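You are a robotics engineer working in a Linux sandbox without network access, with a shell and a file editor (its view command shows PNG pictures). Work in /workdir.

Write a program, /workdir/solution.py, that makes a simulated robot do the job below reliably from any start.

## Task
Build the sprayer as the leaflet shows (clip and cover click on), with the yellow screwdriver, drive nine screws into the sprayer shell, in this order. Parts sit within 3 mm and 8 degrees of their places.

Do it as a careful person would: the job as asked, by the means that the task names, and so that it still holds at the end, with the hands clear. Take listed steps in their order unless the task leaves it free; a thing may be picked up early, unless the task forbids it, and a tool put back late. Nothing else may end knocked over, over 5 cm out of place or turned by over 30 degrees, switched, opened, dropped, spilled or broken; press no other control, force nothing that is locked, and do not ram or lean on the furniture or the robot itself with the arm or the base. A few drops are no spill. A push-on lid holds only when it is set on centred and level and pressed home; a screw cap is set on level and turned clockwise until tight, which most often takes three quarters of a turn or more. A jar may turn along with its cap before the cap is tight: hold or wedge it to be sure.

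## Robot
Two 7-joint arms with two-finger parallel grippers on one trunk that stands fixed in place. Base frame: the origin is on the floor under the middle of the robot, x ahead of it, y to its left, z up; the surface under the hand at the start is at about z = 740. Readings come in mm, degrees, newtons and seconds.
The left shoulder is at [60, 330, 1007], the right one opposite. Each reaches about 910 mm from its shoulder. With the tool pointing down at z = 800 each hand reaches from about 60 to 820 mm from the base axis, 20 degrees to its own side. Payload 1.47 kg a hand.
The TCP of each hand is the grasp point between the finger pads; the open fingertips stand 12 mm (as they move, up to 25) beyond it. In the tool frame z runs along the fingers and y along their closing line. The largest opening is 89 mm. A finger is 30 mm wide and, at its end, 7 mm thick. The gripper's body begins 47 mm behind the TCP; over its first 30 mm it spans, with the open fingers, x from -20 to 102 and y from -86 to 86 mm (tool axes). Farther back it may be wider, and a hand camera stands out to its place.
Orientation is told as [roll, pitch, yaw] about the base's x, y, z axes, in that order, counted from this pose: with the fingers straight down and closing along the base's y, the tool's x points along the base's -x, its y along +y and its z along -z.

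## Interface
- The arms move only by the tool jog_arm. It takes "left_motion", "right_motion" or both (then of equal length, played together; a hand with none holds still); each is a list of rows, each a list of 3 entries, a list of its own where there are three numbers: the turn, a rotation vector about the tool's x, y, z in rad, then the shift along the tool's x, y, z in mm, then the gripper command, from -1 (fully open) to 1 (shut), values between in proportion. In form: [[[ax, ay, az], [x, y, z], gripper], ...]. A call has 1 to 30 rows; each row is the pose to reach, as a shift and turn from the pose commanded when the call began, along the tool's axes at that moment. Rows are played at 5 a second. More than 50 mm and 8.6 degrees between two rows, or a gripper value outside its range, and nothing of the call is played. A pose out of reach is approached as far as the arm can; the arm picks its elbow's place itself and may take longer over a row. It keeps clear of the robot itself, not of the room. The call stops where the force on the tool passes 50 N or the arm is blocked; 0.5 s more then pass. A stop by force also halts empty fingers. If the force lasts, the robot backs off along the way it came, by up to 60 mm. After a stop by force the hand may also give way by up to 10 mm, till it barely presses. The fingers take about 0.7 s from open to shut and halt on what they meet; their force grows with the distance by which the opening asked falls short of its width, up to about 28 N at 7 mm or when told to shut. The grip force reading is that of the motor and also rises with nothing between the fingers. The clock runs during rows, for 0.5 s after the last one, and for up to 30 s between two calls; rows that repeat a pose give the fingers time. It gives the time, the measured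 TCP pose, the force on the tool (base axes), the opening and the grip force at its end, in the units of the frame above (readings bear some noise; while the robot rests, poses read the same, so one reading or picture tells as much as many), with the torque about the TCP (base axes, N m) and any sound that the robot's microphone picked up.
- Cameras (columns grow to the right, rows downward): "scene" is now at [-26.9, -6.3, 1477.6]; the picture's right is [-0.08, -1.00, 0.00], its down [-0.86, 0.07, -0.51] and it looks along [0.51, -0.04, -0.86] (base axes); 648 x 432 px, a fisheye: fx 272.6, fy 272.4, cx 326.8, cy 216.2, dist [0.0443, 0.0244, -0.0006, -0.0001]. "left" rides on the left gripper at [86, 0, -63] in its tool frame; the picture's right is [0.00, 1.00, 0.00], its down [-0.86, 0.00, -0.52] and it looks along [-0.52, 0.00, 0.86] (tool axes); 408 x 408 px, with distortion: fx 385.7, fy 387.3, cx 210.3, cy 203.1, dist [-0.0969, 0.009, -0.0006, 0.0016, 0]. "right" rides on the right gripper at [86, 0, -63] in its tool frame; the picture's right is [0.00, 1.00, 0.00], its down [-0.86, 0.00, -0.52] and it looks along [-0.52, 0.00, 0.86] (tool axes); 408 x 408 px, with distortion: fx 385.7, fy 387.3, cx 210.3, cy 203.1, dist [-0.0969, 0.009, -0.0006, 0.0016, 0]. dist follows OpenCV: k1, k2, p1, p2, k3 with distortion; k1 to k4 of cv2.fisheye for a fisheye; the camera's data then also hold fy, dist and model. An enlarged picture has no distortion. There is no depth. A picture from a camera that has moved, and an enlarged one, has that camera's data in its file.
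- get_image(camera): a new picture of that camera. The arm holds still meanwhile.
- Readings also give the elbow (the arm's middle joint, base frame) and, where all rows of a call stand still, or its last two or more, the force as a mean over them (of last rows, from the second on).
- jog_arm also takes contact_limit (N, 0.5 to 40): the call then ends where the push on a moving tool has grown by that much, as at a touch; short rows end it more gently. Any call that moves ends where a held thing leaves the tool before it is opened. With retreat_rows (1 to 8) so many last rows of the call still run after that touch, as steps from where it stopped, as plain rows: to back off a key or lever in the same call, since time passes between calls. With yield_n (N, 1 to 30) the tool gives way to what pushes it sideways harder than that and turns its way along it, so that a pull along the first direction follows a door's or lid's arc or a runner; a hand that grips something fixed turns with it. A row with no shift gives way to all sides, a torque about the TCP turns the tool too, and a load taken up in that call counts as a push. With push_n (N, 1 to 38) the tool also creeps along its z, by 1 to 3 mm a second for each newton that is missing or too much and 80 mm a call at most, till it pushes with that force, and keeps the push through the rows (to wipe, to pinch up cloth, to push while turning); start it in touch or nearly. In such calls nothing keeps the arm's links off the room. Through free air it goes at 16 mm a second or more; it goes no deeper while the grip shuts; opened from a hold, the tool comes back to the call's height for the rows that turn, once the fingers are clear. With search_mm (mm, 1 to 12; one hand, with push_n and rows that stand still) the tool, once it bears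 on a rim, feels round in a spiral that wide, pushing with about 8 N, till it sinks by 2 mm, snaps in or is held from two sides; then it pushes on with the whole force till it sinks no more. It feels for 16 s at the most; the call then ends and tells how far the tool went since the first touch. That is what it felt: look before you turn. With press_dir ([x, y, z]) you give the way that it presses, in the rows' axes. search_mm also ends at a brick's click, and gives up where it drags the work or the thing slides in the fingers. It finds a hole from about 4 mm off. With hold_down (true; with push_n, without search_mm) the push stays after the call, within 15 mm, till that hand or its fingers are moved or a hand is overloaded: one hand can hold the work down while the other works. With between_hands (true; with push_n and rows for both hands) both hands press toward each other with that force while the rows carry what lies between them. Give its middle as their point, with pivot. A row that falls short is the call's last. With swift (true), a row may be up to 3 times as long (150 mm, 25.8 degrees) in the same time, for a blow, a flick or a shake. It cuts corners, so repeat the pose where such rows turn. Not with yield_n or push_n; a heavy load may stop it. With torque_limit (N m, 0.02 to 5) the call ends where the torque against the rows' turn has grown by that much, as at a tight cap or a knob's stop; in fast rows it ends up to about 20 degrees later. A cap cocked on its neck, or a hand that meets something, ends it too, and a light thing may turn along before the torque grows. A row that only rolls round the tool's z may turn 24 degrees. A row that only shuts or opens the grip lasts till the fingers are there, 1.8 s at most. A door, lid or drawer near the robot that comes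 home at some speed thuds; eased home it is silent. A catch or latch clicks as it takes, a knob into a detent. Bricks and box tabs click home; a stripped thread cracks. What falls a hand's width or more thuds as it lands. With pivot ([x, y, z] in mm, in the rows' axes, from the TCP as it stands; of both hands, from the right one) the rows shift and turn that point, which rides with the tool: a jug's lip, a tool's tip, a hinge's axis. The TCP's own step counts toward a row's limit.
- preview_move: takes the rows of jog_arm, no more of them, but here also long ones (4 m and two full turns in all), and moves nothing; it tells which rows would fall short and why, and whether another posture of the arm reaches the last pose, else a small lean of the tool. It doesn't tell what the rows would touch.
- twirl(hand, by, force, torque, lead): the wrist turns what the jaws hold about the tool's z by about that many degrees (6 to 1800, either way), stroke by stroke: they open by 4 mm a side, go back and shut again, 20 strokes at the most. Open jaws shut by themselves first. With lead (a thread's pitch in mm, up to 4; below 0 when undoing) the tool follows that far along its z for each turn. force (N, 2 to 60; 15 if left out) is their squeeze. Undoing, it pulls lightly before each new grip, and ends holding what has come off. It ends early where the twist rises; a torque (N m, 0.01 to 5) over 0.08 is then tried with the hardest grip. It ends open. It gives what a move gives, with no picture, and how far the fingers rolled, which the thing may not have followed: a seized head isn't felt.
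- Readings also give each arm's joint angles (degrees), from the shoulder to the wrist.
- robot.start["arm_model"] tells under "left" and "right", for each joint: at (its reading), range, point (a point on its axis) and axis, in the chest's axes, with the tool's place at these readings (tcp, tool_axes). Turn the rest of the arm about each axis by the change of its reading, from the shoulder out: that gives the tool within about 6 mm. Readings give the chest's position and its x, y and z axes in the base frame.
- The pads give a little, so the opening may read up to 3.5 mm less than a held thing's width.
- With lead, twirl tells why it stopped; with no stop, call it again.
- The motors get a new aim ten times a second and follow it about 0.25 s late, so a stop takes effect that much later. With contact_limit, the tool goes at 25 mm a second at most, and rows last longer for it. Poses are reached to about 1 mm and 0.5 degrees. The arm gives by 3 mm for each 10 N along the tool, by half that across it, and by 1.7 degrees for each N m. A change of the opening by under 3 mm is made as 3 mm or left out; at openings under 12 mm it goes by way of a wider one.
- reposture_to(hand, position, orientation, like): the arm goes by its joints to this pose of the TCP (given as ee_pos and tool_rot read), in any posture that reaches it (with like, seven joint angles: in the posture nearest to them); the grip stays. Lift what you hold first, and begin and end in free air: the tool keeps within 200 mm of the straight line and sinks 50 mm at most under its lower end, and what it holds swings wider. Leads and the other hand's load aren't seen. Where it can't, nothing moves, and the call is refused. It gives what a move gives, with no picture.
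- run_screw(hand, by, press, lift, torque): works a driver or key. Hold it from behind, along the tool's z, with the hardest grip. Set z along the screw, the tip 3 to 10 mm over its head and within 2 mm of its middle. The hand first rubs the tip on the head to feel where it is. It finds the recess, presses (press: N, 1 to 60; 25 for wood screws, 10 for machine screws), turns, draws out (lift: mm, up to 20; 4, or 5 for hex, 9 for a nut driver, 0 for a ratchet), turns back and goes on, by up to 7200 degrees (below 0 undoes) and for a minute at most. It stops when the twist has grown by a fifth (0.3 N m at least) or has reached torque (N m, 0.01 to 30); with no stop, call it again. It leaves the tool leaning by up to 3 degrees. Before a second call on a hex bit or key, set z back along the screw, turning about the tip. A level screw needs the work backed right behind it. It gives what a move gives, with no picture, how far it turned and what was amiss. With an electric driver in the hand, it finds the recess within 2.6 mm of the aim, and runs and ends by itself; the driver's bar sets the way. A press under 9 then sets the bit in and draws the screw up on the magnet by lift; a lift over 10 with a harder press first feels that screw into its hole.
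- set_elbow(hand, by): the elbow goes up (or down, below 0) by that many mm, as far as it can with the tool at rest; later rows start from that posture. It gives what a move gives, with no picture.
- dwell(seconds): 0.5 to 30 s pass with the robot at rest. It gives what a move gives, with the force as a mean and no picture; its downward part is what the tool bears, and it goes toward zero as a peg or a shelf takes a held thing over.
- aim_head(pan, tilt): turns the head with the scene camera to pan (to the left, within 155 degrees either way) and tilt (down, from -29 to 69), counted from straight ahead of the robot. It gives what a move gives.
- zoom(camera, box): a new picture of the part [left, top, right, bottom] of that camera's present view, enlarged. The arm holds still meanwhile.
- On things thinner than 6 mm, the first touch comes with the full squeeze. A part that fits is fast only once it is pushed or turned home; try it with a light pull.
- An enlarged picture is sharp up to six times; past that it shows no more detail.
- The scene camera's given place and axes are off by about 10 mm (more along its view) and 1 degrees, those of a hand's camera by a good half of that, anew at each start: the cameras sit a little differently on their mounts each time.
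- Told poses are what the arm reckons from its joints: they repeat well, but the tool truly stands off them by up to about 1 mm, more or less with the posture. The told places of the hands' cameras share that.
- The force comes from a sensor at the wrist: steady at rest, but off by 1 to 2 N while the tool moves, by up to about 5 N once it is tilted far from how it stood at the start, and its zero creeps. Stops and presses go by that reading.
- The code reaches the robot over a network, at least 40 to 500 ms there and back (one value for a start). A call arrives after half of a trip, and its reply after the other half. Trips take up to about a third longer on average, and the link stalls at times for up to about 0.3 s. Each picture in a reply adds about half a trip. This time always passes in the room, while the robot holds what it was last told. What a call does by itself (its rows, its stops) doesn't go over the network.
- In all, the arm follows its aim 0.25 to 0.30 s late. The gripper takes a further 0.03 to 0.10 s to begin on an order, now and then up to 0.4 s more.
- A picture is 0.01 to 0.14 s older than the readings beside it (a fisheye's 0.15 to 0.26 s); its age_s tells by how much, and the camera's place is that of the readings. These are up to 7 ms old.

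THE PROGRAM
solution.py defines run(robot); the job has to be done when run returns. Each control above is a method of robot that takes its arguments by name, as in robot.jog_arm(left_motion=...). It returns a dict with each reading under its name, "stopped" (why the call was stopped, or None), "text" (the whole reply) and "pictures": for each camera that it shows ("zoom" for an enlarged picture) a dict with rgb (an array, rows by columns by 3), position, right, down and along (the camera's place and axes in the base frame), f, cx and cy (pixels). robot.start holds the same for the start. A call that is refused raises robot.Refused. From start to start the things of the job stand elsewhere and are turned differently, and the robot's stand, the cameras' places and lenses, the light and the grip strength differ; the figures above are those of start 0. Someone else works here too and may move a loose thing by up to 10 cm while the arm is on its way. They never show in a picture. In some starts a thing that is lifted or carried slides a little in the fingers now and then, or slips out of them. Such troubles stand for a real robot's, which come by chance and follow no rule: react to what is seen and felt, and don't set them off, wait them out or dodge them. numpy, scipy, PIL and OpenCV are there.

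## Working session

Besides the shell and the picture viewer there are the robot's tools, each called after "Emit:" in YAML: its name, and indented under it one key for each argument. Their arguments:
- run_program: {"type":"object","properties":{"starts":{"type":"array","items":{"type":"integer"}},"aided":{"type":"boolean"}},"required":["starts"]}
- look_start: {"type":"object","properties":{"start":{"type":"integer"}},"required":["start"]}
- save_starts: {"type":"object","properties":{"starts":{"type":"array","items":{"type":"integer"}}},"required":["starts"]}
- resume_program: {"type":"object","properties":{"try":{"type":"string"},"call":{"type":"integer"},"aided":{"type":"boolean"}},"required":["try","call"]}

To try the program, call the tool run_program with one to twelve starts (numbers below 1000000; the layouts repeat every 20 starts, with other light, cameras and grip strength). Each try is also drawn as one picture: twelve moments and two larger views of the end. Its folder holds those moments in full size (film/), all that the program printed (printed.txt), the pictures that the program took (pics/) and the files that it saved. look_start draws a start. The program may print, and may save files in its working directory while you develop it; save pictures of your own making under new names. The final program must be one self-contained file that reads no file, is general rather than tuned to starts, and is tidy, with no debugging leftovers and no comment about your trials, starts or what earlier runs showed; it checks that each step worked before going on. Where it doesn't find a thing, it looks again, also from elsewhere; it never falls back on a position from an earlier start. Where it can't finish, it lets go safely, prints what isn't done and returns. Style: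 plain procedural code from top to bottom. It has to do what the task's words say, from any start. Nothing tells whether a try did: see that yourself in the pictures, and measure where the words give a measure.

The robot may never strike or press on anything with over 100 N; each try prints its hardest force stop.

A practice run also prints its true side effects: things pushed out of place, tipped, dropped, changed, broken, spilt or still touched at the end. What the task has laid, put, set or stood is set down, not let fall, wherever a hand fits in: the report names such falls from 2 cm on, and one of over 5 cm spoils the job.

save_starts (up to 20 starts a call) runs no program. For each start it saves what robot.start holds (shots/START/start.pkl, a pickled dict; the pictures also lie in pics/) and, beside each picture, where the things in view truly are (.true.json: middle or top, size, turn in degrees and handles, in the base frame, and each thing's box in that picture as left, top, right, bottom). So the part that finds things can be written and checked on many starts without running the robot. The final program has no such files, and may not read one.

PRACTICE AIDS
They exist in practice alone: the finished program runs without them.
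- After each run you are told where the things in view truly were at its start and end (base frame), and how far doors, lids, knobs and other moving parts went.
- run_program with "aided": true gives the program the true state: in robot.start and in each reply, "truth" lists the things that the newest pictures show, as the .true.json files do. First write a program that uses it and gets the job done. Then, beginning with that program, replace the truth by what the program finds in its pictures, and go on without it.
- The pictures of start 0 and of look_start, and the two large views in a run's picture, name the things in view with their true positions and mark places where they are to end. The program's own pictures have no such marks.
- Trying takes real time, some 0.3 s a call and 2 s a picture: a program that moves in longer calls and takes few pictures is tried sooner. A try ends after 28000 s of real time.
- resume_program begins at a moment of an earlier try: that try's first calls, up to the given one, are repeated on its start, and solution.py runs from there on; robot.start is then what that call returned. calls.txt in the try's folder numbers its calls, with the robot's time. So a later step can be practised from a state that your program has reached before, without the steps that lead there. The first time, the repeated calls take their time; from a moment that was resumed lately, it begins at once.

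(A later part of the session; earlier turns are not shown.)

```bash
cd /workdir; ls; ls runs | tail -30; wc -l src/*; cat src/70_steps*
```

```text
__pycache__
kin0.py
lib0.py
pics
runs
shots
solution.py
src
start0
tools
056_start414
056_start415
056_start416
056_start417
056_start418
056_start419
057_start420
057_start421
057_start422
057_start423
057_start424
057_start425
057_start426
057_start427
057_start428
057_start429
058_start413
058_start433
058_start453
059_start430
059_start431
059_start432
059_start434
059_start435
059_start436
059_start437
059_start438
059_start439
059_start453
060_start439
   447 src/10_base.py
    72 src/12_solids.py
   126 src/15_models.py
    27 src/20_holes.py
   147 src/30_calibrate.py
   179 src/40_fit.py
   157 src/45_search.py
   285 src/50_bench.py
   257 src/60_plan.py
   661 src/70_steps.py
    60 src/80_run.py
    48 src/dev.py
  2466 total


# ---------------------------------------------------------------- looking closely

def close_views(hand, name, pose):
    """Enlarged pictures of a thing by a hand's camera from where that is."""
    if name in MARKS:
        return [keep(view, name) for view in look_at_bosses(hand, pose)]
    return [keep(look(hand, pose[:3, 3], span(name) * 1.25 + 36), name)]


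def anchored(views):
    """The views that a hand has just taken, shifted so that the housing in the nest shows just where it is known to be."""
    name = "cover" if "cover" in state["done"] else "shell"
    if name not in state["things"]:
        return views
    pose = state["things"][name]
    offset = marks_offset(name, keep(look(views[0]["camera"], pose[:3, 3], 260), "anchor"), pose)
    return [dict(view, pose=shift(-offset) @ view["pose"]) for view in views]


def viewpoints(hand, point, distance, tilts):
    """Tool poses from which the hand's camera looks at a point, the camera's poses, and their costs."""
    poses = np.array([viewpoint(hand, point, distance + extra, yaw, tilt)
                      for extra in (0, 90) for tilt in tilts for yaw in range(0, 360, 20)])
    ease = postures(hand, poses)[1]
    room = headroom(poses, np.vstack([body_points(89), finger_points(20, 89)[::9] + [0, 0, 25]]))
    sights = poses @ state[hand]["mount"]
    far = np.linalg.norm(sights[:, :3, 3] - point, axis=1) / distance
    return poses, sights, np.where((ease > 0.05) & (room > 10), 3 * (far - 1) + (1 - ease) ** 2, np.inf)


def best_pair(hand, poses, sights, costs):
    """Two of the viewpoints with a good angle between them and little turning of the wrist: their cost and their indices."""
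    apart = np.degrees(np.arccos(np.clip(sights[:, :3, 2] @ sights[:, :3, 2].T, -1, 1)))
    roll = postures(hand, poses)[0][:, 6]
    pairs = (costs + np.abs(roll - reading(hand, "joint angles")[6]) / 500)[:, None] + costs + np.abs(roll[:, None] - roll) / 500
    pairs += 5 * ramp(apart, 55, 0)
    return pairs.min(), list(np.unravel_index(pairs.argmin(), pairs.shape))


def visit(name, pose, hand=None):
    """Takes a camera to two sides of a thing in turn and yields its hand: the given one if it gets there well.

    A circuit board is not looked at edge on, and the green one, once it has fallen, from the side with the chips.
    """
    options = {}
    for each in HANDS:
        poses, sights, costs = viewpoints(each, pose[:3, 3], max(200, 1.35 * span(name)), (31, 15, 0, -12, -24))
        facing = sights[:, :3, 2] @ pose[:3, :3] @ GRIPS[name][0][0]
        unclear = ramp(facing if name == "green" and name in state["lost"] else np.abs(facing), 0.33, 0.1) * (name in SLABS)
        cost, pair = best_pair(each, poses, sights, costs + ramp(sights[:, 2, 2], -0.7, -0.5) + 2 * unclear)
        options[each] = cost, poses[pair]
    hand = min(HANDS, key=lambda each: options[each][0] - 2 * (each == hand))
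    park(other(hand))
    for station in options[hand][1] if np.isfinite(options[hand][0]) else ():
        travel(hand, station)
        yield hand


def views_of(name, pose, hand=None, correct=list):
    """Close pictures of a thing from two sides, each set with the given correction; none where no camera gets near."""
    return [view for each in visit(name, pose, hand) for view in correct(close_views(each, name, pose))]


def look_down(point, distance, field):
    """A picture of a point from straight above, or from as near to that as a hand gets; None where none gets there."""
    options = []
    for hand in HANDS:
        poses, sights, costs = viewpoints(hand, point, distance, (31, 15, 0))
        costs += np.abs(postures(hand, poses)[0][:, 6] - reading(hand, "joint angles")[6]) / 200 + 20 * np.hypot(*sights[:, :2, 2].T)
        options.append((costs.min() + gap(tool(hand), shift(point))[0] / 300, hand, poses[costs.argmin()]))
    cost, hand, pose = min(options, key=lambda option: option[0])
    if not np.isfinite(cost):
        return None
    park(other(hand))
    set_opening(hand, 89)
    travel(hand, pose)
    return keep(look(hand, point, field), "down")


def settle(name, pose, views, freedom=(4, 4, 8, 4, 4, 2)):
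    """Fits a thing that is near the given pose. Returns the merit, 2 at the very best, and the pose."""
    if name in MARKS:
        return fit_marks(name, pose, views, np.array(freedom, float))
    return merit_of(name, pose, views, freedom, WIDE[1:])


def grounded(name, pose):
    """The pose with the thing set exactly on the bench or in its cradle, where it is within the error of the pictures from there."""
    for lie in LIES[name]:
        flat = shift(pose[:3, 3]) @ swing(pose[:3, :3] @ lie[2, :3], Z) @ shift(-pose[:3, 3]) @ pose
        flat = resting(name, flat, pose[:3, 3], support_level(pose[:3, 3]) + 2 * (name in state["cradled"]))
        if gap(flat, pose)[0] < 1.1 and gap(flat, pose)[1] < 2.5:
            return flat
    return pose


def fit_near(name, believed, views):
    """The merit and the pose of a thing that lies about where it is believed to, but perhaps quite differently."""
    point, reach = believed[:3, 3], max(15, 0.25 * span(name))
    fits = [settle(name, believed, views)]
    if name in MARKS:
        fits += [settle(name, raised(believed, up), views, (15, 15, 8, 15, 15, 15)) for up in (0, -12, 25, 50) if fits[0][0] < 2]
        return ranked(fits)[0]
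    fits.append(settle(name, search(name, views[0], point, 10, [believed], neighbours(name, believed))[0][1], views))
    if name not in state["cradled"] and (name != "driver" or ranked(fits)[0][0] < 1.4):
        fits.append(best_fit(name, views, point, reach, LIES[name]))
    if ranked(fits)[0][0] < (1.3 if name in state["cradled"] else 1.65):
        merit, pose = tumbled_fit(name, views, point, reach + 5)
        say("   tumbled", merit, "against", ranked(fits)[0][0])
        fits.append((merit - 0.05, pose))
    return ranked(fits)[0]


def right_way_round(name, pose, views):
    """Of the poses that look nearly like the given one, that which suits the views best when each is taken by itself."""
    if name not in LOOKALIKES:
        return pose
    poses = [pose] + [pose @ step for step in LOOKALIKES[name]]
    best = np.argmax([sum(merit_of(name, each, [view], [2] * 6, WIDE[2:])[0] for view in views) for each in poses])
    if best: say("   TURNED", name, best)
    return settle(name, poses[best], views)[1] if best else pose


def inspect(name):
    """Finds out exactly how a thing lies, where it is believed to be or close by. Returns whether it is there."""
    for _ in range(2):
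        believed = state["things"][name]
        views = views_of(name, believed)
        if not views:
            return False
        merit, pose = fit_near(name, believed, views)
        say("inspect", name, views[0]["camera"], merit, pose[:3, 3], ypr_(pose), "moved", np.array(gap(believed, pose)), "ground", np.array(gap(pose, grounded(name, pose))), truth_of(name))
        views[0]["fit"], views[0]["believed"], views[0]["things"], views[0]["truth"] = pose, believed, dict(state["things"]), TRUTH.get(NAMES.get(name))
        if merit > 0.9:
            state["things"][name] = grounded(name, right_way_round(name, pose, views))
        if merit < 0.9 or (gap(believed, pose) < np.array([10, 45 if name in SLABS else 360])).all():
            break
    return merit > 1.1


def rough_places(name, views, near):
    """Rough poses of a thing that was lost at a point, by its colours in some views; those about that point first."""
    chart = widened(heights(near, 310, 2), 4)
    spots = [(point, view) for point, view in colour_spots(name, views)
             if np.linalg.norm(point - near) < 300 and height_at(chart, point) < TABLE + 75][:5]
    points = [on_level(view, project(view, point), min(height_at(chart, point), TABLE + 35) + 8) for point, view in spots]
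    say("  spots", name, views[0]["camera"], np.array(points), "near", near)
    return [shift(point) for point in sorted(points, key=lambda point: np.linalg.norm((point - near)[:2]) > 100 + span(name))]


def guesses(name, near):
    """Yields poses at which to look for a thing: where the bench has changed, about where it last was, and then all over."""
    nest = state["things"]["nest"][:3, 3]
    for point in [nest] if near is None else [near, nest]:
        if name not in HANDLES:
            yield from rough_places(name, changes_in([keep(view, "survey") for view in survey()]), point)[:3]
        view = look_down(point * [1, 1, 0] + [0, 0, TABLE], 380, 400)
        if view:
            yield from places_by_marks(name, [view], 9) if name in MARKS else rough_places(name, [view], point)
        yield from places_of(name, survey(), near)


def sightings(name):
    """Looks for a thing where it is believed to be, then wherever it may have got to. Yields its pose whenever it shows closely."""
    things = state["things"]
    if name in things and inspect(name):
        yield things[name]
    if name in state["cradled"]:
        before = things.get(name)
        take_stock()
        if name in things and (before is None or gap(before, things[name])[0] > 5) and inspect(name):
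            yield things[name]
        state["cradled"].discard(name)
    if name in things:
        state["lost"][name] = things.pop(name)[:3, 3]
    for pose in guesses(name, state["lost"].get(name)):
        things[name] = pose
        if inspect(name):
            yield things[name]
        del things[name]
    raise Missing(f"the {name} was not found where it can be grasped")


def refit_shell():
    """The shell has some play in its nest: finds out again just where it is."""
    pose = state["things"]["shell"]
    merit, fitted = settle("shell", pose, views_of("shell", pose), (0.01, 0.01, 1, 3, 3, 0.01))
    if merit > 1.1:
        state["things"]["shell"] = fitted
    say(" refit shell", merit, fitted[:3, 3] - pose[:3, 3], gap(pose, fitted)[1], fitted[:3, 3])


def refit_nest():
    """Finds out exactly where the empty nest is."""
    for _ in range(3):
        pose = state["things"]["nest"]
        fitted, share = refine(STOPS, pose, views_of("shell", pose), np.array([0.01, 0.01, 3, 9, 9, 0.01]),
                               neighbours("nest", pose), (9, 6, *WIDE))
        say(" refit nest", share, fitted[:3, 3], heading(fitted[:3, 0]), np.array(gap(pose, fitted)))
        state["things"]["nest"] = levelled(fitted)
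        if share > 0.3 and gap(pose, fitted)[0] < 2:
            return
    raise Trouble("the nest was not made out")


# ---------------------------------------------------------------- the load between the fingers

def load_pose(hand):
    return tool(hand) @ inverse(state[hand]["load"]["hold"])


def holds_on(hand):
    width = state[hand]["load"]["width"]
    return reading(hand, "gripper_width") > width - min(4, 0.6 * width)


def check_grip(hand):
    if not holds_on(hand):
        raise Trouble(f"the {state[hand]['load']['name']} has slipped out of the fingers")


def held_as(hand, name, pose):
    """The hold on a thing that lay at the pose, once the pads have centred it and laid themselves flat on it."""
    hold = inverse(pose) @ tool(hand)
    axis = max((axis for axis, _ in GRIPS[name]), key=lambda axis: abs(axis @ hold[:3, 1]))
    middle = np.array(HANDLES[name][1]) if name in HANDLES else np.zeros(3)
    tips = apply(hold, [0, 0, 20])
    hold = shift(tips) @ swing(hold[:3, 1], axis * np.sign(axis @ hold[:3, 1])) @ shift(-tips) @ hold
    return shift(axis * (axis @ (middle - tips))) @ hold


def glance(hand):
    """Fits the load in the hand's own camera. Returns by how many mm it has moved there since the last glance."""
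    load = state[hand]["load"]
    if load["name"] in MARKS:
        return 0
    shape, before = SHAPES[load["name"]], load.get("seen", inverse(load["hold"]))
    view, = close_views(hand, load["name"], tool(hand) @ before)
    fitted, share = refine(shape, tool(hand) @ before, [view], np.array([1, 5, 1, 2, 0.5, 2]), axes=tool(hand))
    pixels = [project(view, apply(pose, corners_of(shape))) for pose in (tool(hand) @ before, fitted)]
    moved = np.linalg.norm(pixels[1] - pixels[0], axis=1).max() / scale_at(view, fitted[:3, 3])
    say("   glance", load["name"], "moved", moved, "share", share, load.get("share"), (inverse(tool(hand)) @ fitted)[:3, 3] - before[:3, 3], "w", reading(hand, "gripper_width"))
    view["fit"], view["hold"] = fitted, load["hold"]
    lost_sight = share < load.get("share", 0.85) - 0.25
    load.update(seen=inverse(tool(hand)) @ fitted, share=share)
    return np.inf if lost_sight else moved


def arm_balls(pose, elbow):
    """Balls about a gripper, its camera and its forearm, as rows of middle and radius."""
    middles = np.vstack([apply(pose, [[0, 0, 0], [0, 0, -60], [90, 0, -80], [0, 0, -130], [0, 0, -210]]),
                         np.linspace(apply(pose, [0, 0, -290]), elbow, 5)])
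    return np.column_stack([middles, [50, 75, 35, 65, 60] + [65] * 5])


def watch_points(name):
    """The points of a thing that show best how it is held, and how wide a picture of them should be."""
    if name == "driver":
        return np.outer([NOSE, 80, 70, 60], X), 150
    return MARKS.get(name, corners_of(SHAPES[name])), span(name) * 1.25 + 30


def watch_places(hand, held, elbow):
    """The other hand's viewpoints on the load of a hand that is at the pose held, with costs for what is in the way."""
    watcher, name, pose = other(hand), state[hand]["load"]["name"], held @ inverse(state[hand]["load"]["hold"])
    points, field = apply(pose, watch_points(name)[0]), watch_points(name)[1]
    poses, sights, costs = viewpoints(watcher, points.mean(0), max(230, 1.2 * field), (0, -12, -24, -36))
    corners = apply(pose, corners_of(SHAPES[name]))
    busy = np.vstack([arm_balls(held, elbow), np.column_stack([corners, np.full(len(corners), 15)])])
    hiders = gripper_at(held, reading(hand, "gripper_width")) + [(SHAPES[name], pose)] * (name == "driver")
    own_elbow = np.array(state["arm_model"][watcher]["point"][0]) + state["chest"] + [60, 0, 280]
    for k in np.nonzero(np.isfinite(costs))[0]:
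        balls = np.vstack([arm_balls(blend(poses[k], parking(watcher), share), own_elbow) for share in (0, 0.15, 0.3, 0.5)])
        apart = (np.linalg.norm(balls[:, None, :3] - busy[:, :3], axis=2) - balls[:, 3:] - busy[:, 3]).min()
< truncated lines 332-406 >
...rip(hand)
    pose, points = load_pose(hand), watch_points(name)[0]
    if name not in HANDLES:
        views += anchored(close_views(hand, name, pose))
    keep({"views": views, "pose": pose, "load": dict(load), "tool": tool(hand), "things": dict(state["things"])}, "measure")
    share, fitted = fit_load(hand, views)
    slid = np.linalg.norm(apply(fitted, points) - apply(pose, points), axis=1).mean()
    say("   watch", name, share, "slid", slid, (apply(fitted, points[0] * (name == "driver")) - apply(pose, points[0] * (name == "driver"))) @ tool(hand)[:3, :3], np.degrees(rotation_vector(inverse(tool(hand)) @ fitted @ load["hold"])), truth_of(name), pose[:3, 3], fitted[:3, 3])
    trust = np.interp(slid, [0.8, 2], [0.5, 1]) * (share > (0.5 if name == "driver" else 0.6))
    hold = inverse(blend(pose, fitted, trust)) @ tool(hand)
    load.update(hold=hold, seen=inverse(hold), sure=True)
    glance(hand)
    return trust * slid


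# ---------------------------------------------------------------- picking and placing

def lower(hand, goal, limit, step=5):
    """Lets the hand down towards a goal until something pushes back. Returns how far above the goal it stays."""
    stop = move(hand, goal, step=step, contact_limit=limit)
    say("   lower", limit, bool(stop), "off", tool(hand)[:3, 3] - goal[:3, 3], "F", reading(hand, "wrist_force"))
    return tool(hand)[2, 3] - goal[2, 3]


def lift(hand, by):
    if move(hand, raised(state[hand]["aim"], by), step=15) not in (None, "fell short"):
        raise Trouble(f"the {hand} hand was stopped as it rose")


def pick(name, carry):
    hand, hold, pose = carry["hand"], carry["hold"], state["things"][name]
    park(other(hand))
    set_opening(hand, opened(carry["width"], 3.5))
    travel(hand, raised(pose @ hold, 90 if name in MARKS else 40))
    merit, seen = settle(name, pose, close_views(hand, name, pose), (0.01, 0.01, 1, 2, 2, 0.01))
    seen = shift(seen[:3, 3] - pose[:3, 3]) @ pose
    say("  hover", merit, seen[:3, 3] - pose[:3, 3], gap(seen, pose)[1])
    if merit < 0.35 or gap(seen, pose)[0] > 2.5:
        raise Trouble(f"the {name} has moved")
    home_in(hand, raised(seen @ hold, 20))
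    extra = 4 * (name in SLABS and carry["width"] > 5)
    high = lower(hand, raised(seen @ hold, -extra), 5) - extra
    if high > 1.7:
        state["blocked"].append(seen @ hold)
    if high > (1.7 if name in state["cradled"] else 4):
        raise Trouble(f"the fingers met something beside the {name}")
    width = set_opening(hand, 0)
    say("  width", width, carry["width"], reading(hand, "grip_force"), reading(hand, "wrist_force"))
    if not carry["width"] - min(2.5, 0.6 * carry["width"]) < width < carry["width"] + 1.5:
        raise Trouble(f"the fingers missed the {name}")
    state[hand]["load"] = {"name": name, "hold": held_as(hand, name, seen), "width": carry["width"], "from": seen,
                           "sag": carry.get("sag", 0)}
    state[hand]["load"]["sure"] = name not in HANDLES and glance(hand) < 1.8 and high < 1.7
    del state["things"][name]
    state["cradled"].discard(name)
    state["heard"] = ""
    lift(hand, 25)


def release(hand):
    load = state[hand]["load"]
    state["things"][load["name"]] = load_pose(hand)
    state[hand]["load"] = None
    set_opening(hand, opened(load["width"], 2.5))
    lift(hand, 40)


def aims(hand, hover, tolerance):
    """Yields where to aim, try by try, with a load that has to find its way in: first along the barrel, then all round.

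    Each time the load is first brought to the hover pose. Its hold is measured where it may have slid, and after some misses.
    """
    angles = np.radians(heading(state["things"]["nest"][:3, 0]) + np.array([180, 0, 60, 240, 120, 300]))
    ring = list(np.column_stack([np.cos(angles), np.sin(angles), np.zeros(6)]))
    offsets = np.array([0 * X, 0 * X] + ring + [0 * X] + [2 * way for way in ring])
    load, misses = state[hand]["load"], 0
    for _ in range(20):
        travel(hand, hover @ load["hold"])
        check_grip(hand)
        if misses in (1, 8) or not load["sure"] or glance(hand) > tolerance:
            if measure_hold(hand) > 2:
                misses = min(misses, 1)
            travel(hand, hover @ load["hold"])
        yield offsets[misses % len(offsets)]
        misses += 1


def clicked():
    """Whether a catch has been heard to take since the last pick, and has not come undone again."""
    return state["heard"].rfind("snap") > state["heard"].rfind("pop")


def wriggle(hand, goal):
    """Sways the hand under a light push for as long as that lets it sink towards a goal. Returns how far above it stays."""
    high, gain = tool(hand)[2, 3] - goal[2, 3], np.inf
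    while high > 1.6 and gain > 0.5:
        sway = [shift(state["things"]["nest"][:3, :3] @ [2.5 * np.sin(2 * phase), 2 * np.sin(phase), 0])
                for phase in np.arange(1, 21) * np.pi / 10]
        play(hand, [step @ raised(goal, high) for step in sway], push_n=3, press_dir=(-tool(hand)[2, :3]).tolist())
        gain, high = high - (tool(hand)[2, 3] - goal[2, 3]), tool(hand)[2, 3] - goal[2, 3]
        say("   wriggle", high)
    return high


def place(hand, goal, snug, drop=0):
    """Sets the load down at a goal. Where that is snug and the load lands on an edge, measures the hold and feels around."""
    load = state[hand]["load"]
    name = load["name"]
    above = 30 if name == "shell" else 24
    for attempt, offset in enumerate(aims(hand, raised(goal, 40), 1.2)):
        target = shift(0.9 * offset) @ raised(goal @ load["hold"], drop)
        home_in(hand, raised(target, above))
        below = 3 if snug else 10
        high = lower(hand, raised(target, -below), 7 if snug and name not in HANDLES else 3.5) - below
        check_grip(hand)
        if snug and name == "shell":
            high = wriggle(hand, target)
        say("   placed", name, attempt, high, load_pose(hand)[:3, 3] - goal[:3, 3])
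        if high < (3 if name in ("shell", *PRESS_POINTS) else 1.6) or clicked() or attempt > 1 and not snug:
            release(hand)
            return
        lift(hand, above - high)
    raise Trouble(f"the {name} does not go down into its place")


def let_go(hand):
    """Frees a hand of its load: puts it back where it came from, or failing that sets it down where it is."""
    load = state[hand]["load"]
    try:
        play(hand, [state[hand]["aim"]] * 2)
        check_grip(hand)
        place(hand, load["from"], False)
    except Trouble as trouble:
        say("  let go:", trouble)
        if state[hand]["load"] and holds_on(hand):
            lower(hand, raised(state[hand]["aim"], TABLE - load_pose(hand)[2, 3]), 4)
            release(hand)
        elif state[hand]["load"]:
            state["lost"][load["name"]] = load_pose(hand)[:3, 3]
            state[hand]["load"] = None


def recover():
    """Gets both hands empty and clear after a step has gone wrong."""
    for hand in sorted(HANDS, key=lambda hand: bool(state[hand]["load"])):
        if state[hand]["load"]:
            let_go(hand)
        if state[hand]["grip"] == 1:
            set_opening(hand, opened(float(reading(hand, "gripper_width")), 2.5))
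        rise(hand, 30)
        park(hand)


def press(name, point, force):
    """Presses straight down on a point of a thing with shut fingers."""
    target = apply(state["things"][name], point)
    poses = np.array([shift(target) @ pointing_down(yaw) @ shift(0, 0, -tip_reach(0)) for yaw in range(0, 360, 30)])
    costs = np.array([reach_costs(hand, poses) + room_costs(name, poses) for hand in HANDS])
    side, k = np.unravel_index(costs.argmin(), costs.shape)
    hand = HANDS[side]
    park(other(hand))
    set_opening(hand, 0)
    travel(hand, raised(poses[k], 20))
    home_in(hand, raised(poses[k], 10))
    lower(hand, raised(poses[k], -5), 4)
    lower(hand, raised(poses[k], -20), force, 1)
    lift(hand, 40)


def click_on(name):
    """Presses a part until its catch is heard."""
    for force, point in zip((30, 38, 38), PRESS_POINTS[name]):
        press(name, point, force)
        if clicked():
            return
    raise Trouble(f"the {name} does not click")


def seat_fit(name, seat, views):
    """The merit and the pose of a part in its seat, or close by where that fits the views clearly better."""
    merit, pose = settle(name, seat, views, (4, 4, 4, 3, 3, 3))
    fits = [(merit, raised(pose, max(0, seat[2, 3] - pose[2, 3])))]
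    if name not in MARKS:
        fits.append(merit_of(name, seat, views, (1, 1, 1, 0.5, 0.5, 0.3), WIDE[3:]))
        merit, pose = settle(name, search_in_depth(name, views, seat[:3, 3], 12, [seat])[0][1], views, (8, 8, 8, 3, 3, 3))
        fits.append((merit - 0.2, pose))
    return ranked(fits)[0]


def sits(name, hand=None):
    """Looks whether a part is in its seat. Where it shows beside that, its pose is noted."""
    seat = min(seats_of(name), key=lambda seat: gap(seat, state["things"][name])[1])
    views = views_of(name, seat, hand, list if name in MARKS else anchored)
    merit, pose = seat_fit(name, seat, views)
    say(" seated", name, views[0]["camera"], merit, (inverse(seat) @ pose)[:3, 3], ypr_(inverse(seat) @ pose))
    there = merit > 0.8 and is_at(name, seat, pose)
    state["things"][name] = seat if there or merit <= 0.8 else pose
    return there


def fit_part(name):
    """Takes a part one carry further. Returns whether it is then in its seat."""
    carry = next(filter(None, (in_seat(name) or plan(name) for _ in sightings(name))))
    if not in_seat(name):
        hand = carry["hand"]
        say(" plan", name, hand, carry["final"], carry["cost"], carry["width"], carry["drop"], "hold", carry["hold"][:3, 3], carry["hold"][:3, 2],
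            "tool z", (state["things"][name] @ carry["hold"])[:3, 2], "goal", carry["goal"][:3, 3], carry["goal"][2, :3])
        pick(name, carry)
        lead_in = shift(COVER_LEAD_IN if name == "cover" and carry["final"] else [0, 0, 0])
        place(hand, carry["goal"] @ lead_in, carry["final"] or name in SLABS, carry["drop"])
        if not carry["final"] or not sits(name, hand):
            return False
    if name in PRESS_POINTS:
        click_on(name)
        return sits(name)
    return True


def check_part(name):
    """Looks whether a part is still in its seat, and puts it in anew if not. Returns whether it is then there."""
    return in_seat(name) and sits(name) or fit_part(name)


# ---------------------------------------------------------------- the screws

def look_into(well):
    """Looks straight down a well. Returns where its mouth is, and whether it has its screw.

    A screw's head shows as a disc in a dark ring, while an empty well darkens to its middle.
    """
    mouth = apply(state["things"]["cover"], WELLS[well])
    view = look_down(mouth, 180, 25)
    spots = find_wells(view, mouth) if view else []
    if not len(spots):
        raise Trouble("a well of the cover was not made out")
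    middle = spots[np.linalg.norm(spots - project(view, mouth), axis=1).argmin()]
    rows, columns = np.indices(view["rgb"].shape[:2])
    image, contrasts = grey(view), []
    for across in np.arange(-0.6, 0.61, 0.2):
        for down in np.arange(-0.6, 0.61, 0.2):
            out = np.hypot((columns - middle[0]) / scale_at(view, mouth) - across, (rows - middle[1]) / scale_at(view, mouth) - down)
            contrasts.append(1 - image[(out > 2.5) & (out < 2.75)].mean() / image[(out > 1.6) & (out < 2.1)].mean())
    say("  screw at", view["camera"], on_level(view, middle, mouth[2]) - mouth, view["pose"][2, 2])
    say("  screw contrast", well, max(contrasts))
    return on_level(view, middle, mouth[2]), max(contrasts) > 0.15


def empty_wells():
    """The wells that have no screw. Corrects the place and the turn of the cover on the way."""
    mouths, screwed = zip(*map(look_into, WELL_ORDER))
    cover = state["things"]["cover"]
    step = least_squares(lambda step: (apply(cover @ nudge([0, 0, *step, 0]), WELLS[WELL_ORDER]) - mouths)[:, :2].ravel(),
                         np.zeros(3), loss="soft_l1", f_scale=0.3).x
    say("  cover step", np.degrees(step[0]), step[1:])
    state["things"]["cover"] = cover @ nudge([0, 0, *step, 0])
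    return [well for well, done in zip(WELL_ORDER, screwed) if not done]


def drive_screw(hand, well, yaw):
    """Finds a well with the driver's nose and pushes until the screw is in.

    On the slope of the barrel, a nose that comes to rest low has missed on the downhill side.
    """
    load, climb = state[hand]["load"], 0.0
    uphill = state["things"]["cover"][:3, 1] * np.sign(60 - WELLS[well, 1]) * (WELLS[well, 1] > 30)
    for attempt, offset in enumerate(aims(hand, over_well(well, yaw, 15), 2)):
        mouth = shift(1.3 * offset + climb * uphill) @ over_well(well, yaw, 0) @ load["hold"]
        home_in(hand, raised(mouth, 5))
        depth = 14 - lower(hand, raised(mouth, -14), 4, 3)
        check_grip(hand)
        say("  well", well, attempt, "depth", depth)
        if 2.5 < depth < 12:
            play(hand, [state[hand]["aim"]] * 9, push_n=12, press_dir=(-tool(hand)[2, :3]).tolist())
            say("  pushed", tool(hand)[:3, 3] - mouth[:3, 3], reading(hand, "wrist_force"))
            load["hold"] = inverse(over_well(well, yaw, -WELL_DEPTH)) @ raised(mouth, tool(hand)[2, 3] - mouth[2, 3])
            lift(hand, 34)
            return
        climb = np.clip(climb + 0.4 * depth, -1.5, 2.5)
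        lift(hand, 7 + max(depth, 0))
    raise Trouble("the driver does not find its way into a well")


def level_over_cover(hand, yaw):
    """Brings the driver level over the cover if the arm can, so that it is upright only well away from the bench's edge."""
    pose = shift(apply(state["things"]["cover"], [0, 20, 45])) @ turn(Z, yaw) @ state[hand]["load"]["hold"]
    say("  level", way_to(hand, pose) is not None)
    if postures(hand, pose)[1][0] > 0.1 and way_to(hand, pose) is not None:
        travel(hand, pose)


def drive_screws():
    """Drives the screws that are still missing and lays the driver back. Returns whether there was nothing left to do."""
    wells = empty_wells()
    start = next(sightings("driver"))
    home = state.get("home", start)
    if not wells and gap(start, home)[0] < 25 and gap(start, home)[1] < 15:
        return True
    carry = plan_driver(home, bool(wells))
    hand = carry["hand"]
    state["things"]["driver"] = carry["start"]
    say(" plan driver", hand, carry["cost"], carry["yaw"], carry["hold"][:3, 3], carry["hold"][:3, 2], carry["goal"][:3, 3])
    pick("driver", carry)
    state["home"] = home
    if carry["yaw"] is not None:
        level_over_cover(hand, carry["yaw"])
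        for well in wells:
            drive_screw(hand, well, carry["yaw"])
        level_over_cover(hand, carry["yaw"])
    place(hand, carry["goal"], False)
    state["things"]["driver"] = unrolled("driver", carry["goal"])
    return False
```

```bash
cd /workdir; cp tools/final_057.py solution.py; sed -n 225,310p src/70_steps.py; cat src/80_run.py; cat tools/final.py
```

```text
    """The hold on a thing that lay at the pose, once the pads have centred it and laid themselves flat on it."""
    hold = inverse(pose) @ tool(hand)
    axis = max((axis for axis, _ in GRIPS[name]), key=lambda axis: abs(axis @ hold[:3, 1]))
    middle = np.array(HANDLES[name][1]) if name in HANDLES else np.zeros(3)
    tips = apply(hold, [0, 0, 20])
    hold = shift(tips) @ swing(hold[:3, 1], axis * np.sign(axis @ hold[:3, 1])) @ shift(-tips) @ hold
    return shift(axis * (axis @ (middle - tips))) @ hold


def glance(hand):
    """Fits the load in the hand's own camera. Returns by how many mm it has moved there since the last glance."""
    load = state[hand]["load"]
    if load["name"] in MARKS:
        return 0
    shape, before = SHAPES[load["name"]], load.get("seen", inverse(load["hold"]))
    view, = close_views(hand, load["name"], tool(hand) @ before)
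    fitted, share = refine(shape, tool(hand) @ before, [view], np.array([1, 5, 1, 2, 0.5, 2]), axes=tool(hand))
    pixels = [project(view, apply(pose, corners_of(shape))) for pose in (tool(hand) @ before, fitted)]
    moved = np.linalg.norm(pixels[1] - pixels[0], axis=1).max() / scale_at(view, fitted[:3, 3])
    say("   glance", load["name"], "moved", moved, "share", share, load.get("share"), (inverse(tool(hand)) @ fitted)[:3, 3] - before[:3, 3], "w", reading(hand, "gripper_width"))
    view["fit"], view["hold"] = fitted, load["hold"]
    lost_sight = share < load.get("share", 0.85) - 0.25
    load.update(seen=inverse(tool(hand)) @ fitted, share=share)
    return np.inf if lost_sight else moved


def arm_balls(pose, elbow):
    """Balls about a gripper, its camera and its forearm, as rows of middle and radius."""
    middles = np.vstack([apply(pose, [[0, 0, 0], [0, 0, -60], [90, 0, -80], [0, 0, -130], [0, 0, -210]]),
                         np.linspace(apply(pose, [0, 0, -290]), elbow, 5)])
    return np.column_stack([middles, [50, 75, 35, 65, 60] + [65] * 5])


def watch_points(name):
    """The points of a thing that show best how it is held, and how wide a picture of them should be."""
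    if name == "driver":
        return np.outer([NOSE, 80, 70, 60], X), 150
    return MARKS.get(name, corners_of(SHAPES[name])), span(name) * 1.25 + 30


def watch_places(hand, held, elbow):
    """The other hand's viewpoints on the load of a hand that is at the pose held, with costs for what is in the way."""
    watcher, name, pose = other(hand), state[hand]["load"]["name"], held @ inverse(state[hand]["load"]["hold"])
    points, field = apply(pose, watch_points(name)[0]), watch_points(name)[1]
    poses, sights, costs = viewpoints(watcher, points.mean(0), max(230, 1.2 * field), (0, -12, -24, -36))
    corners = apply(pose, corners_of(SHAPES[name]))
    busy = np.vstack([arm_balls(held, elbow), np.column_stack([corners, np.full(len(corners), 15)])])
    hiders = gripper_at(held, reading(hand, "gripper_width")) + [(SHAPES[name], pose)] * (name == "driver")
    own_elbow = np.array(state["arm_model"][watcher]["point"][0]) + state["chest"] + [60, 0, 280]
    for k in np.nonzero(np.isfinite(costs))[0]:
        balls = np.vstack([arm_balls(blend(poses[k], parking(watcher), share), own_elbow) for share in (0, 0.15, 0.3, 0.5)])
        apart = (np.linalg.norm(balls[:, None, :3] - busy[:, :3], axis=2) - balls[:, 3:] - busy[:, 3]).min()
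        hidden = np.mean(cast(hiders, sights[k, :3, 3], points - sights[k, :3, 3])[0] < 0.985) if apart > 20 else 1
        costs[k] += np.inf if hidden > 0.8 else ramp(apart, 70, 20) + 4 * hidden
    return poses, sights, costs


def show_poses(hand):
    """Poses about the nest, the best first, at which the other hand's camera gets at a hand's load."""
    middle, nest = load_pose(hand)[:3, 3], state["things"]["nest"][:3, 3]
    poses = np.array([shift(nest[0] + x, nest[1] + y, middle[2] + 25) @ turn(Z, yaw) @ shift(-middle) @ state[hand]["aim"]
                      for x in (-50, 30, 110) for y in (-120, 0, 120) for yaw in range(-120, 121, 30)])
    joints, ease = postures(hand, poses)
    elbows, options = forward(hand, joints)[3], []
    for k in np.nonzero((ease > 0.2) & (room_for(hand, poses) > 10))[0]:
        cost = best_pair(other(hand), *watch_places(hand, poses[k], elbows[k]))[0] + sum(gap(poses[k], state[hand]["aim"])) / 200 - ease[k]
        options += [(-cost, poses[k])] if np.isfinite(cost) else []
    say("   show", np.array([-c for c, _ in ranked(options)[:4]]))
    return [pose for _, pose in ranked(options)[:8] if way_to(hand, pose) is not None]


def watch_views(hand):
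    """Pictures of a hand's load from two sides, by the other hand; none where that can't get near."""
    watcher, name, pose = other(hand), state[hand]["load"]["name"], load_pose(hand)
    points, field = watch_points(name)
    poses, sights, costs = watch_places(hand, tool(hand), reading(hand, "elbow"))
    set_opening(watcher, 89)
    views = {}
    for _ in range(12):
        cost, pair = best_pair(watcher, poses, sights, costs)
        waiting = [k for k in pair if k not in views]
        if not np.isfinite(cost) or not waiting:
            break
        way = clear_way_to(watcher, poses[waiting[0]])
        if way is None or play(watcher, way):
            say("   watcher blocked", way is None)


# ---------------------------------------------------------------- the job

def persist(step, *arguments):
    """Repeats a step for as long as it answers no or runs into trouble, after which the hands are first got clear."""
    reason, troubled, patience = "it did not come out right", False, 12
    while patience > 0:
        patience -= 1
        try:
            if troubled:
                recover()
            troubled = False
            if step(*arguments) in (None, True):
                return
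        except Exception as trouble:
            say("TROUBLE", trouble, state["reply"]["t"], "" if isinstance(trouble, Trouble) else "BUG " + traceback.format_exc())
            reason, troubled = trouble, True
            patience -= 4 * isinstance(trouble, Missing)
    raise Trouble(reason)


def take_step(name):
    """Does one step of the leaflet, with the checks that belong before it."""
    if name == "screws":
        persist(drive_screws)
    elif name in SEATS:
        if name == "cover":
            for part in UNLATCHED:
                persist(check_part, part)
        if name in ("filter", "cover"):
            persist(refit_shell)
        persist(fit_part, name)
    elif not in_seat("shell"):
        persist(refit_nest)
        persist(fit_part, "shell")
        state["things"]["shell"] = levelled(state["things"]["shell"])
        persist(refit_shell)


def run(robot):
    """Builds the sprayer, drives its screws and leaves the hands clear."""
    steps = ["shell", *SEATS, "screws"]
    try:
        begin(robot)
        persist(calibrate)
        persist(take_stock)
        for name in steps:
            checkpoint(name)
            take_step(name)
            state["done"].append(name)
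    except Trouble as trouble:
        say("FAILED", trouble)
        print(f"Stopped: {trouble}. Not done: {', '.join(name for name in steps if name not in state['done'])}.")
    try:
        persist(recover)
    except Trouble as trouble:
        say("FAILED", trouble)
        print(f"The hands could not be got clear: {trouble}.")
    say("DONE", state["done"][-1:], state["reply"]["t"], time.process_time())
"""Strips the development aids from src and writes the final file."""
import ast, glob, re, sys, builtins
src = "".join(open(f).read() for f in sorted(glob.glob('/workdir/src/[0-9]*.py')))
drop = re.compile(r'^\s*(say\(|if [^:]*: say\(|checkpoint\(|COUNT\[|KEYS\.|extra = \{k|if extra and KEYS|if reply\["stopped"\] and "as much|keep\(\{|views\[0\]\["fit"\]|view\["fit"\]|view\["mouth"\]|if CHAOS)')
tree = ast.parse(src); lines = src.split("\n"); gone = set()
for node in ast.walk(tree):
    if isinstance(node, ast.stmt) and drop.match(lines[node.lineno - 1]) and node.col_offset == len(lines[node.lineno - 1]) - len(lines[node.lineno - 1].lstrip()):
        gone |= set(range(node.lineno - 1, node.end_lineno))
src = "\n".join(l for i, l in enumerate(lines) if i not in gone)
while True:
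    calls = [n for n in ast.walk(ast.parse(src)) if isinstance(n, ast.Call) and getattr(n.func, 'id', '') == 'keep']
    if not calls: break
    src = src.replace(ast.get_source_segment(src, calls[0]), ast.get_source_segment(src, calls[0].args[0]), 1)
for a, b in [("[view for view in look_at_bosses(hand, pose)]", "look_at_bosses(hand, pose)"),
             ("for attempt, offset in enumerate(aims(hand, over_well(well, yaw, 15), 2)):", "for offset in aims(hand, over_well(well, yaw, 15), 2):"),
             ("    stop = move(hand, goal, step=step, contact_limit=limit)\n", "    move(hand, goal, step=step, contact_limit=limit)\n"),
             ("    except Trouble as trouble:\n        if state[hand][\"load\"] and holds_on", "    except Trouble:\n        if state[hand][\"load\"] and holds_on")]:
    assert a in src, a
    src = src.replace(a, b)
src = src.rstrip() + "\n"
tree = ast.parse(src)
top = {}
for n in tree.body:
    if isinstance(n, (ast.FunctionDef, ast.ClassDef)): top[n.name] = n
    elif isinstance(n, (ast.Import, ast.ImportFrom)): top.update({(a.asname or a.name): n for a in n.names})
    elif isinstance(n, ast.Assign): top.update({x.id: n for t in n.targets for x in ast.walk(t) if isinstance(x, ast.Name) and isinstance(x.ctx, ast.Store)})
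used = {x.id for x in ast.walk(tree) if isinstance(x, ast.Name) and isinstance(x.ctx, ast.Load)}
print("unused globals:", [k for k in top if k not in used and k != 'run'])
for f in [n for n in tree.body if isinstance(n, ast.FunctionDef)]:
    stores = {x.id for x in ast.walk(f) if isinstance(x, ast.Name) and isinstance(x.ctx, ast.Store)} | {a.arg for x in ast.walk(f) if isinstance(x, ast.arguments) for a in x.args + [v for v in (x.vararg, x.kwarg) if v]}
    stores |= {x.name for x in ast.walk(f) if isinstance(x, (ast.ExceptHandler, ast.FunctionDef)) and x.name and x is not f}
    loads = {x.id for x in ast.walk(f) if isinstance(x, ast.Name) and isinstance(x.ctx, ast.Load)}
    if stores - loads - {'_'}: print("unused in", f.name, stores - loads - {'_'})
    if loads - stores - set(top) - set(dir(builtins)): print("UNDEFINED in", f.name, loads - stores - set(top) - set(dir(builtins)))
    if stores & set(top): print("shadows in", f.name, stores & set(top))
print("long lines:", [i + 1 for i, l in enumerate(src.split("\n")) if len(l) > 140], "lines:", src.count("\n"))
open(sys.argv[1] if len(sys.argv) > 1 else '/workdir/solution.py', 'w').write(src)
```

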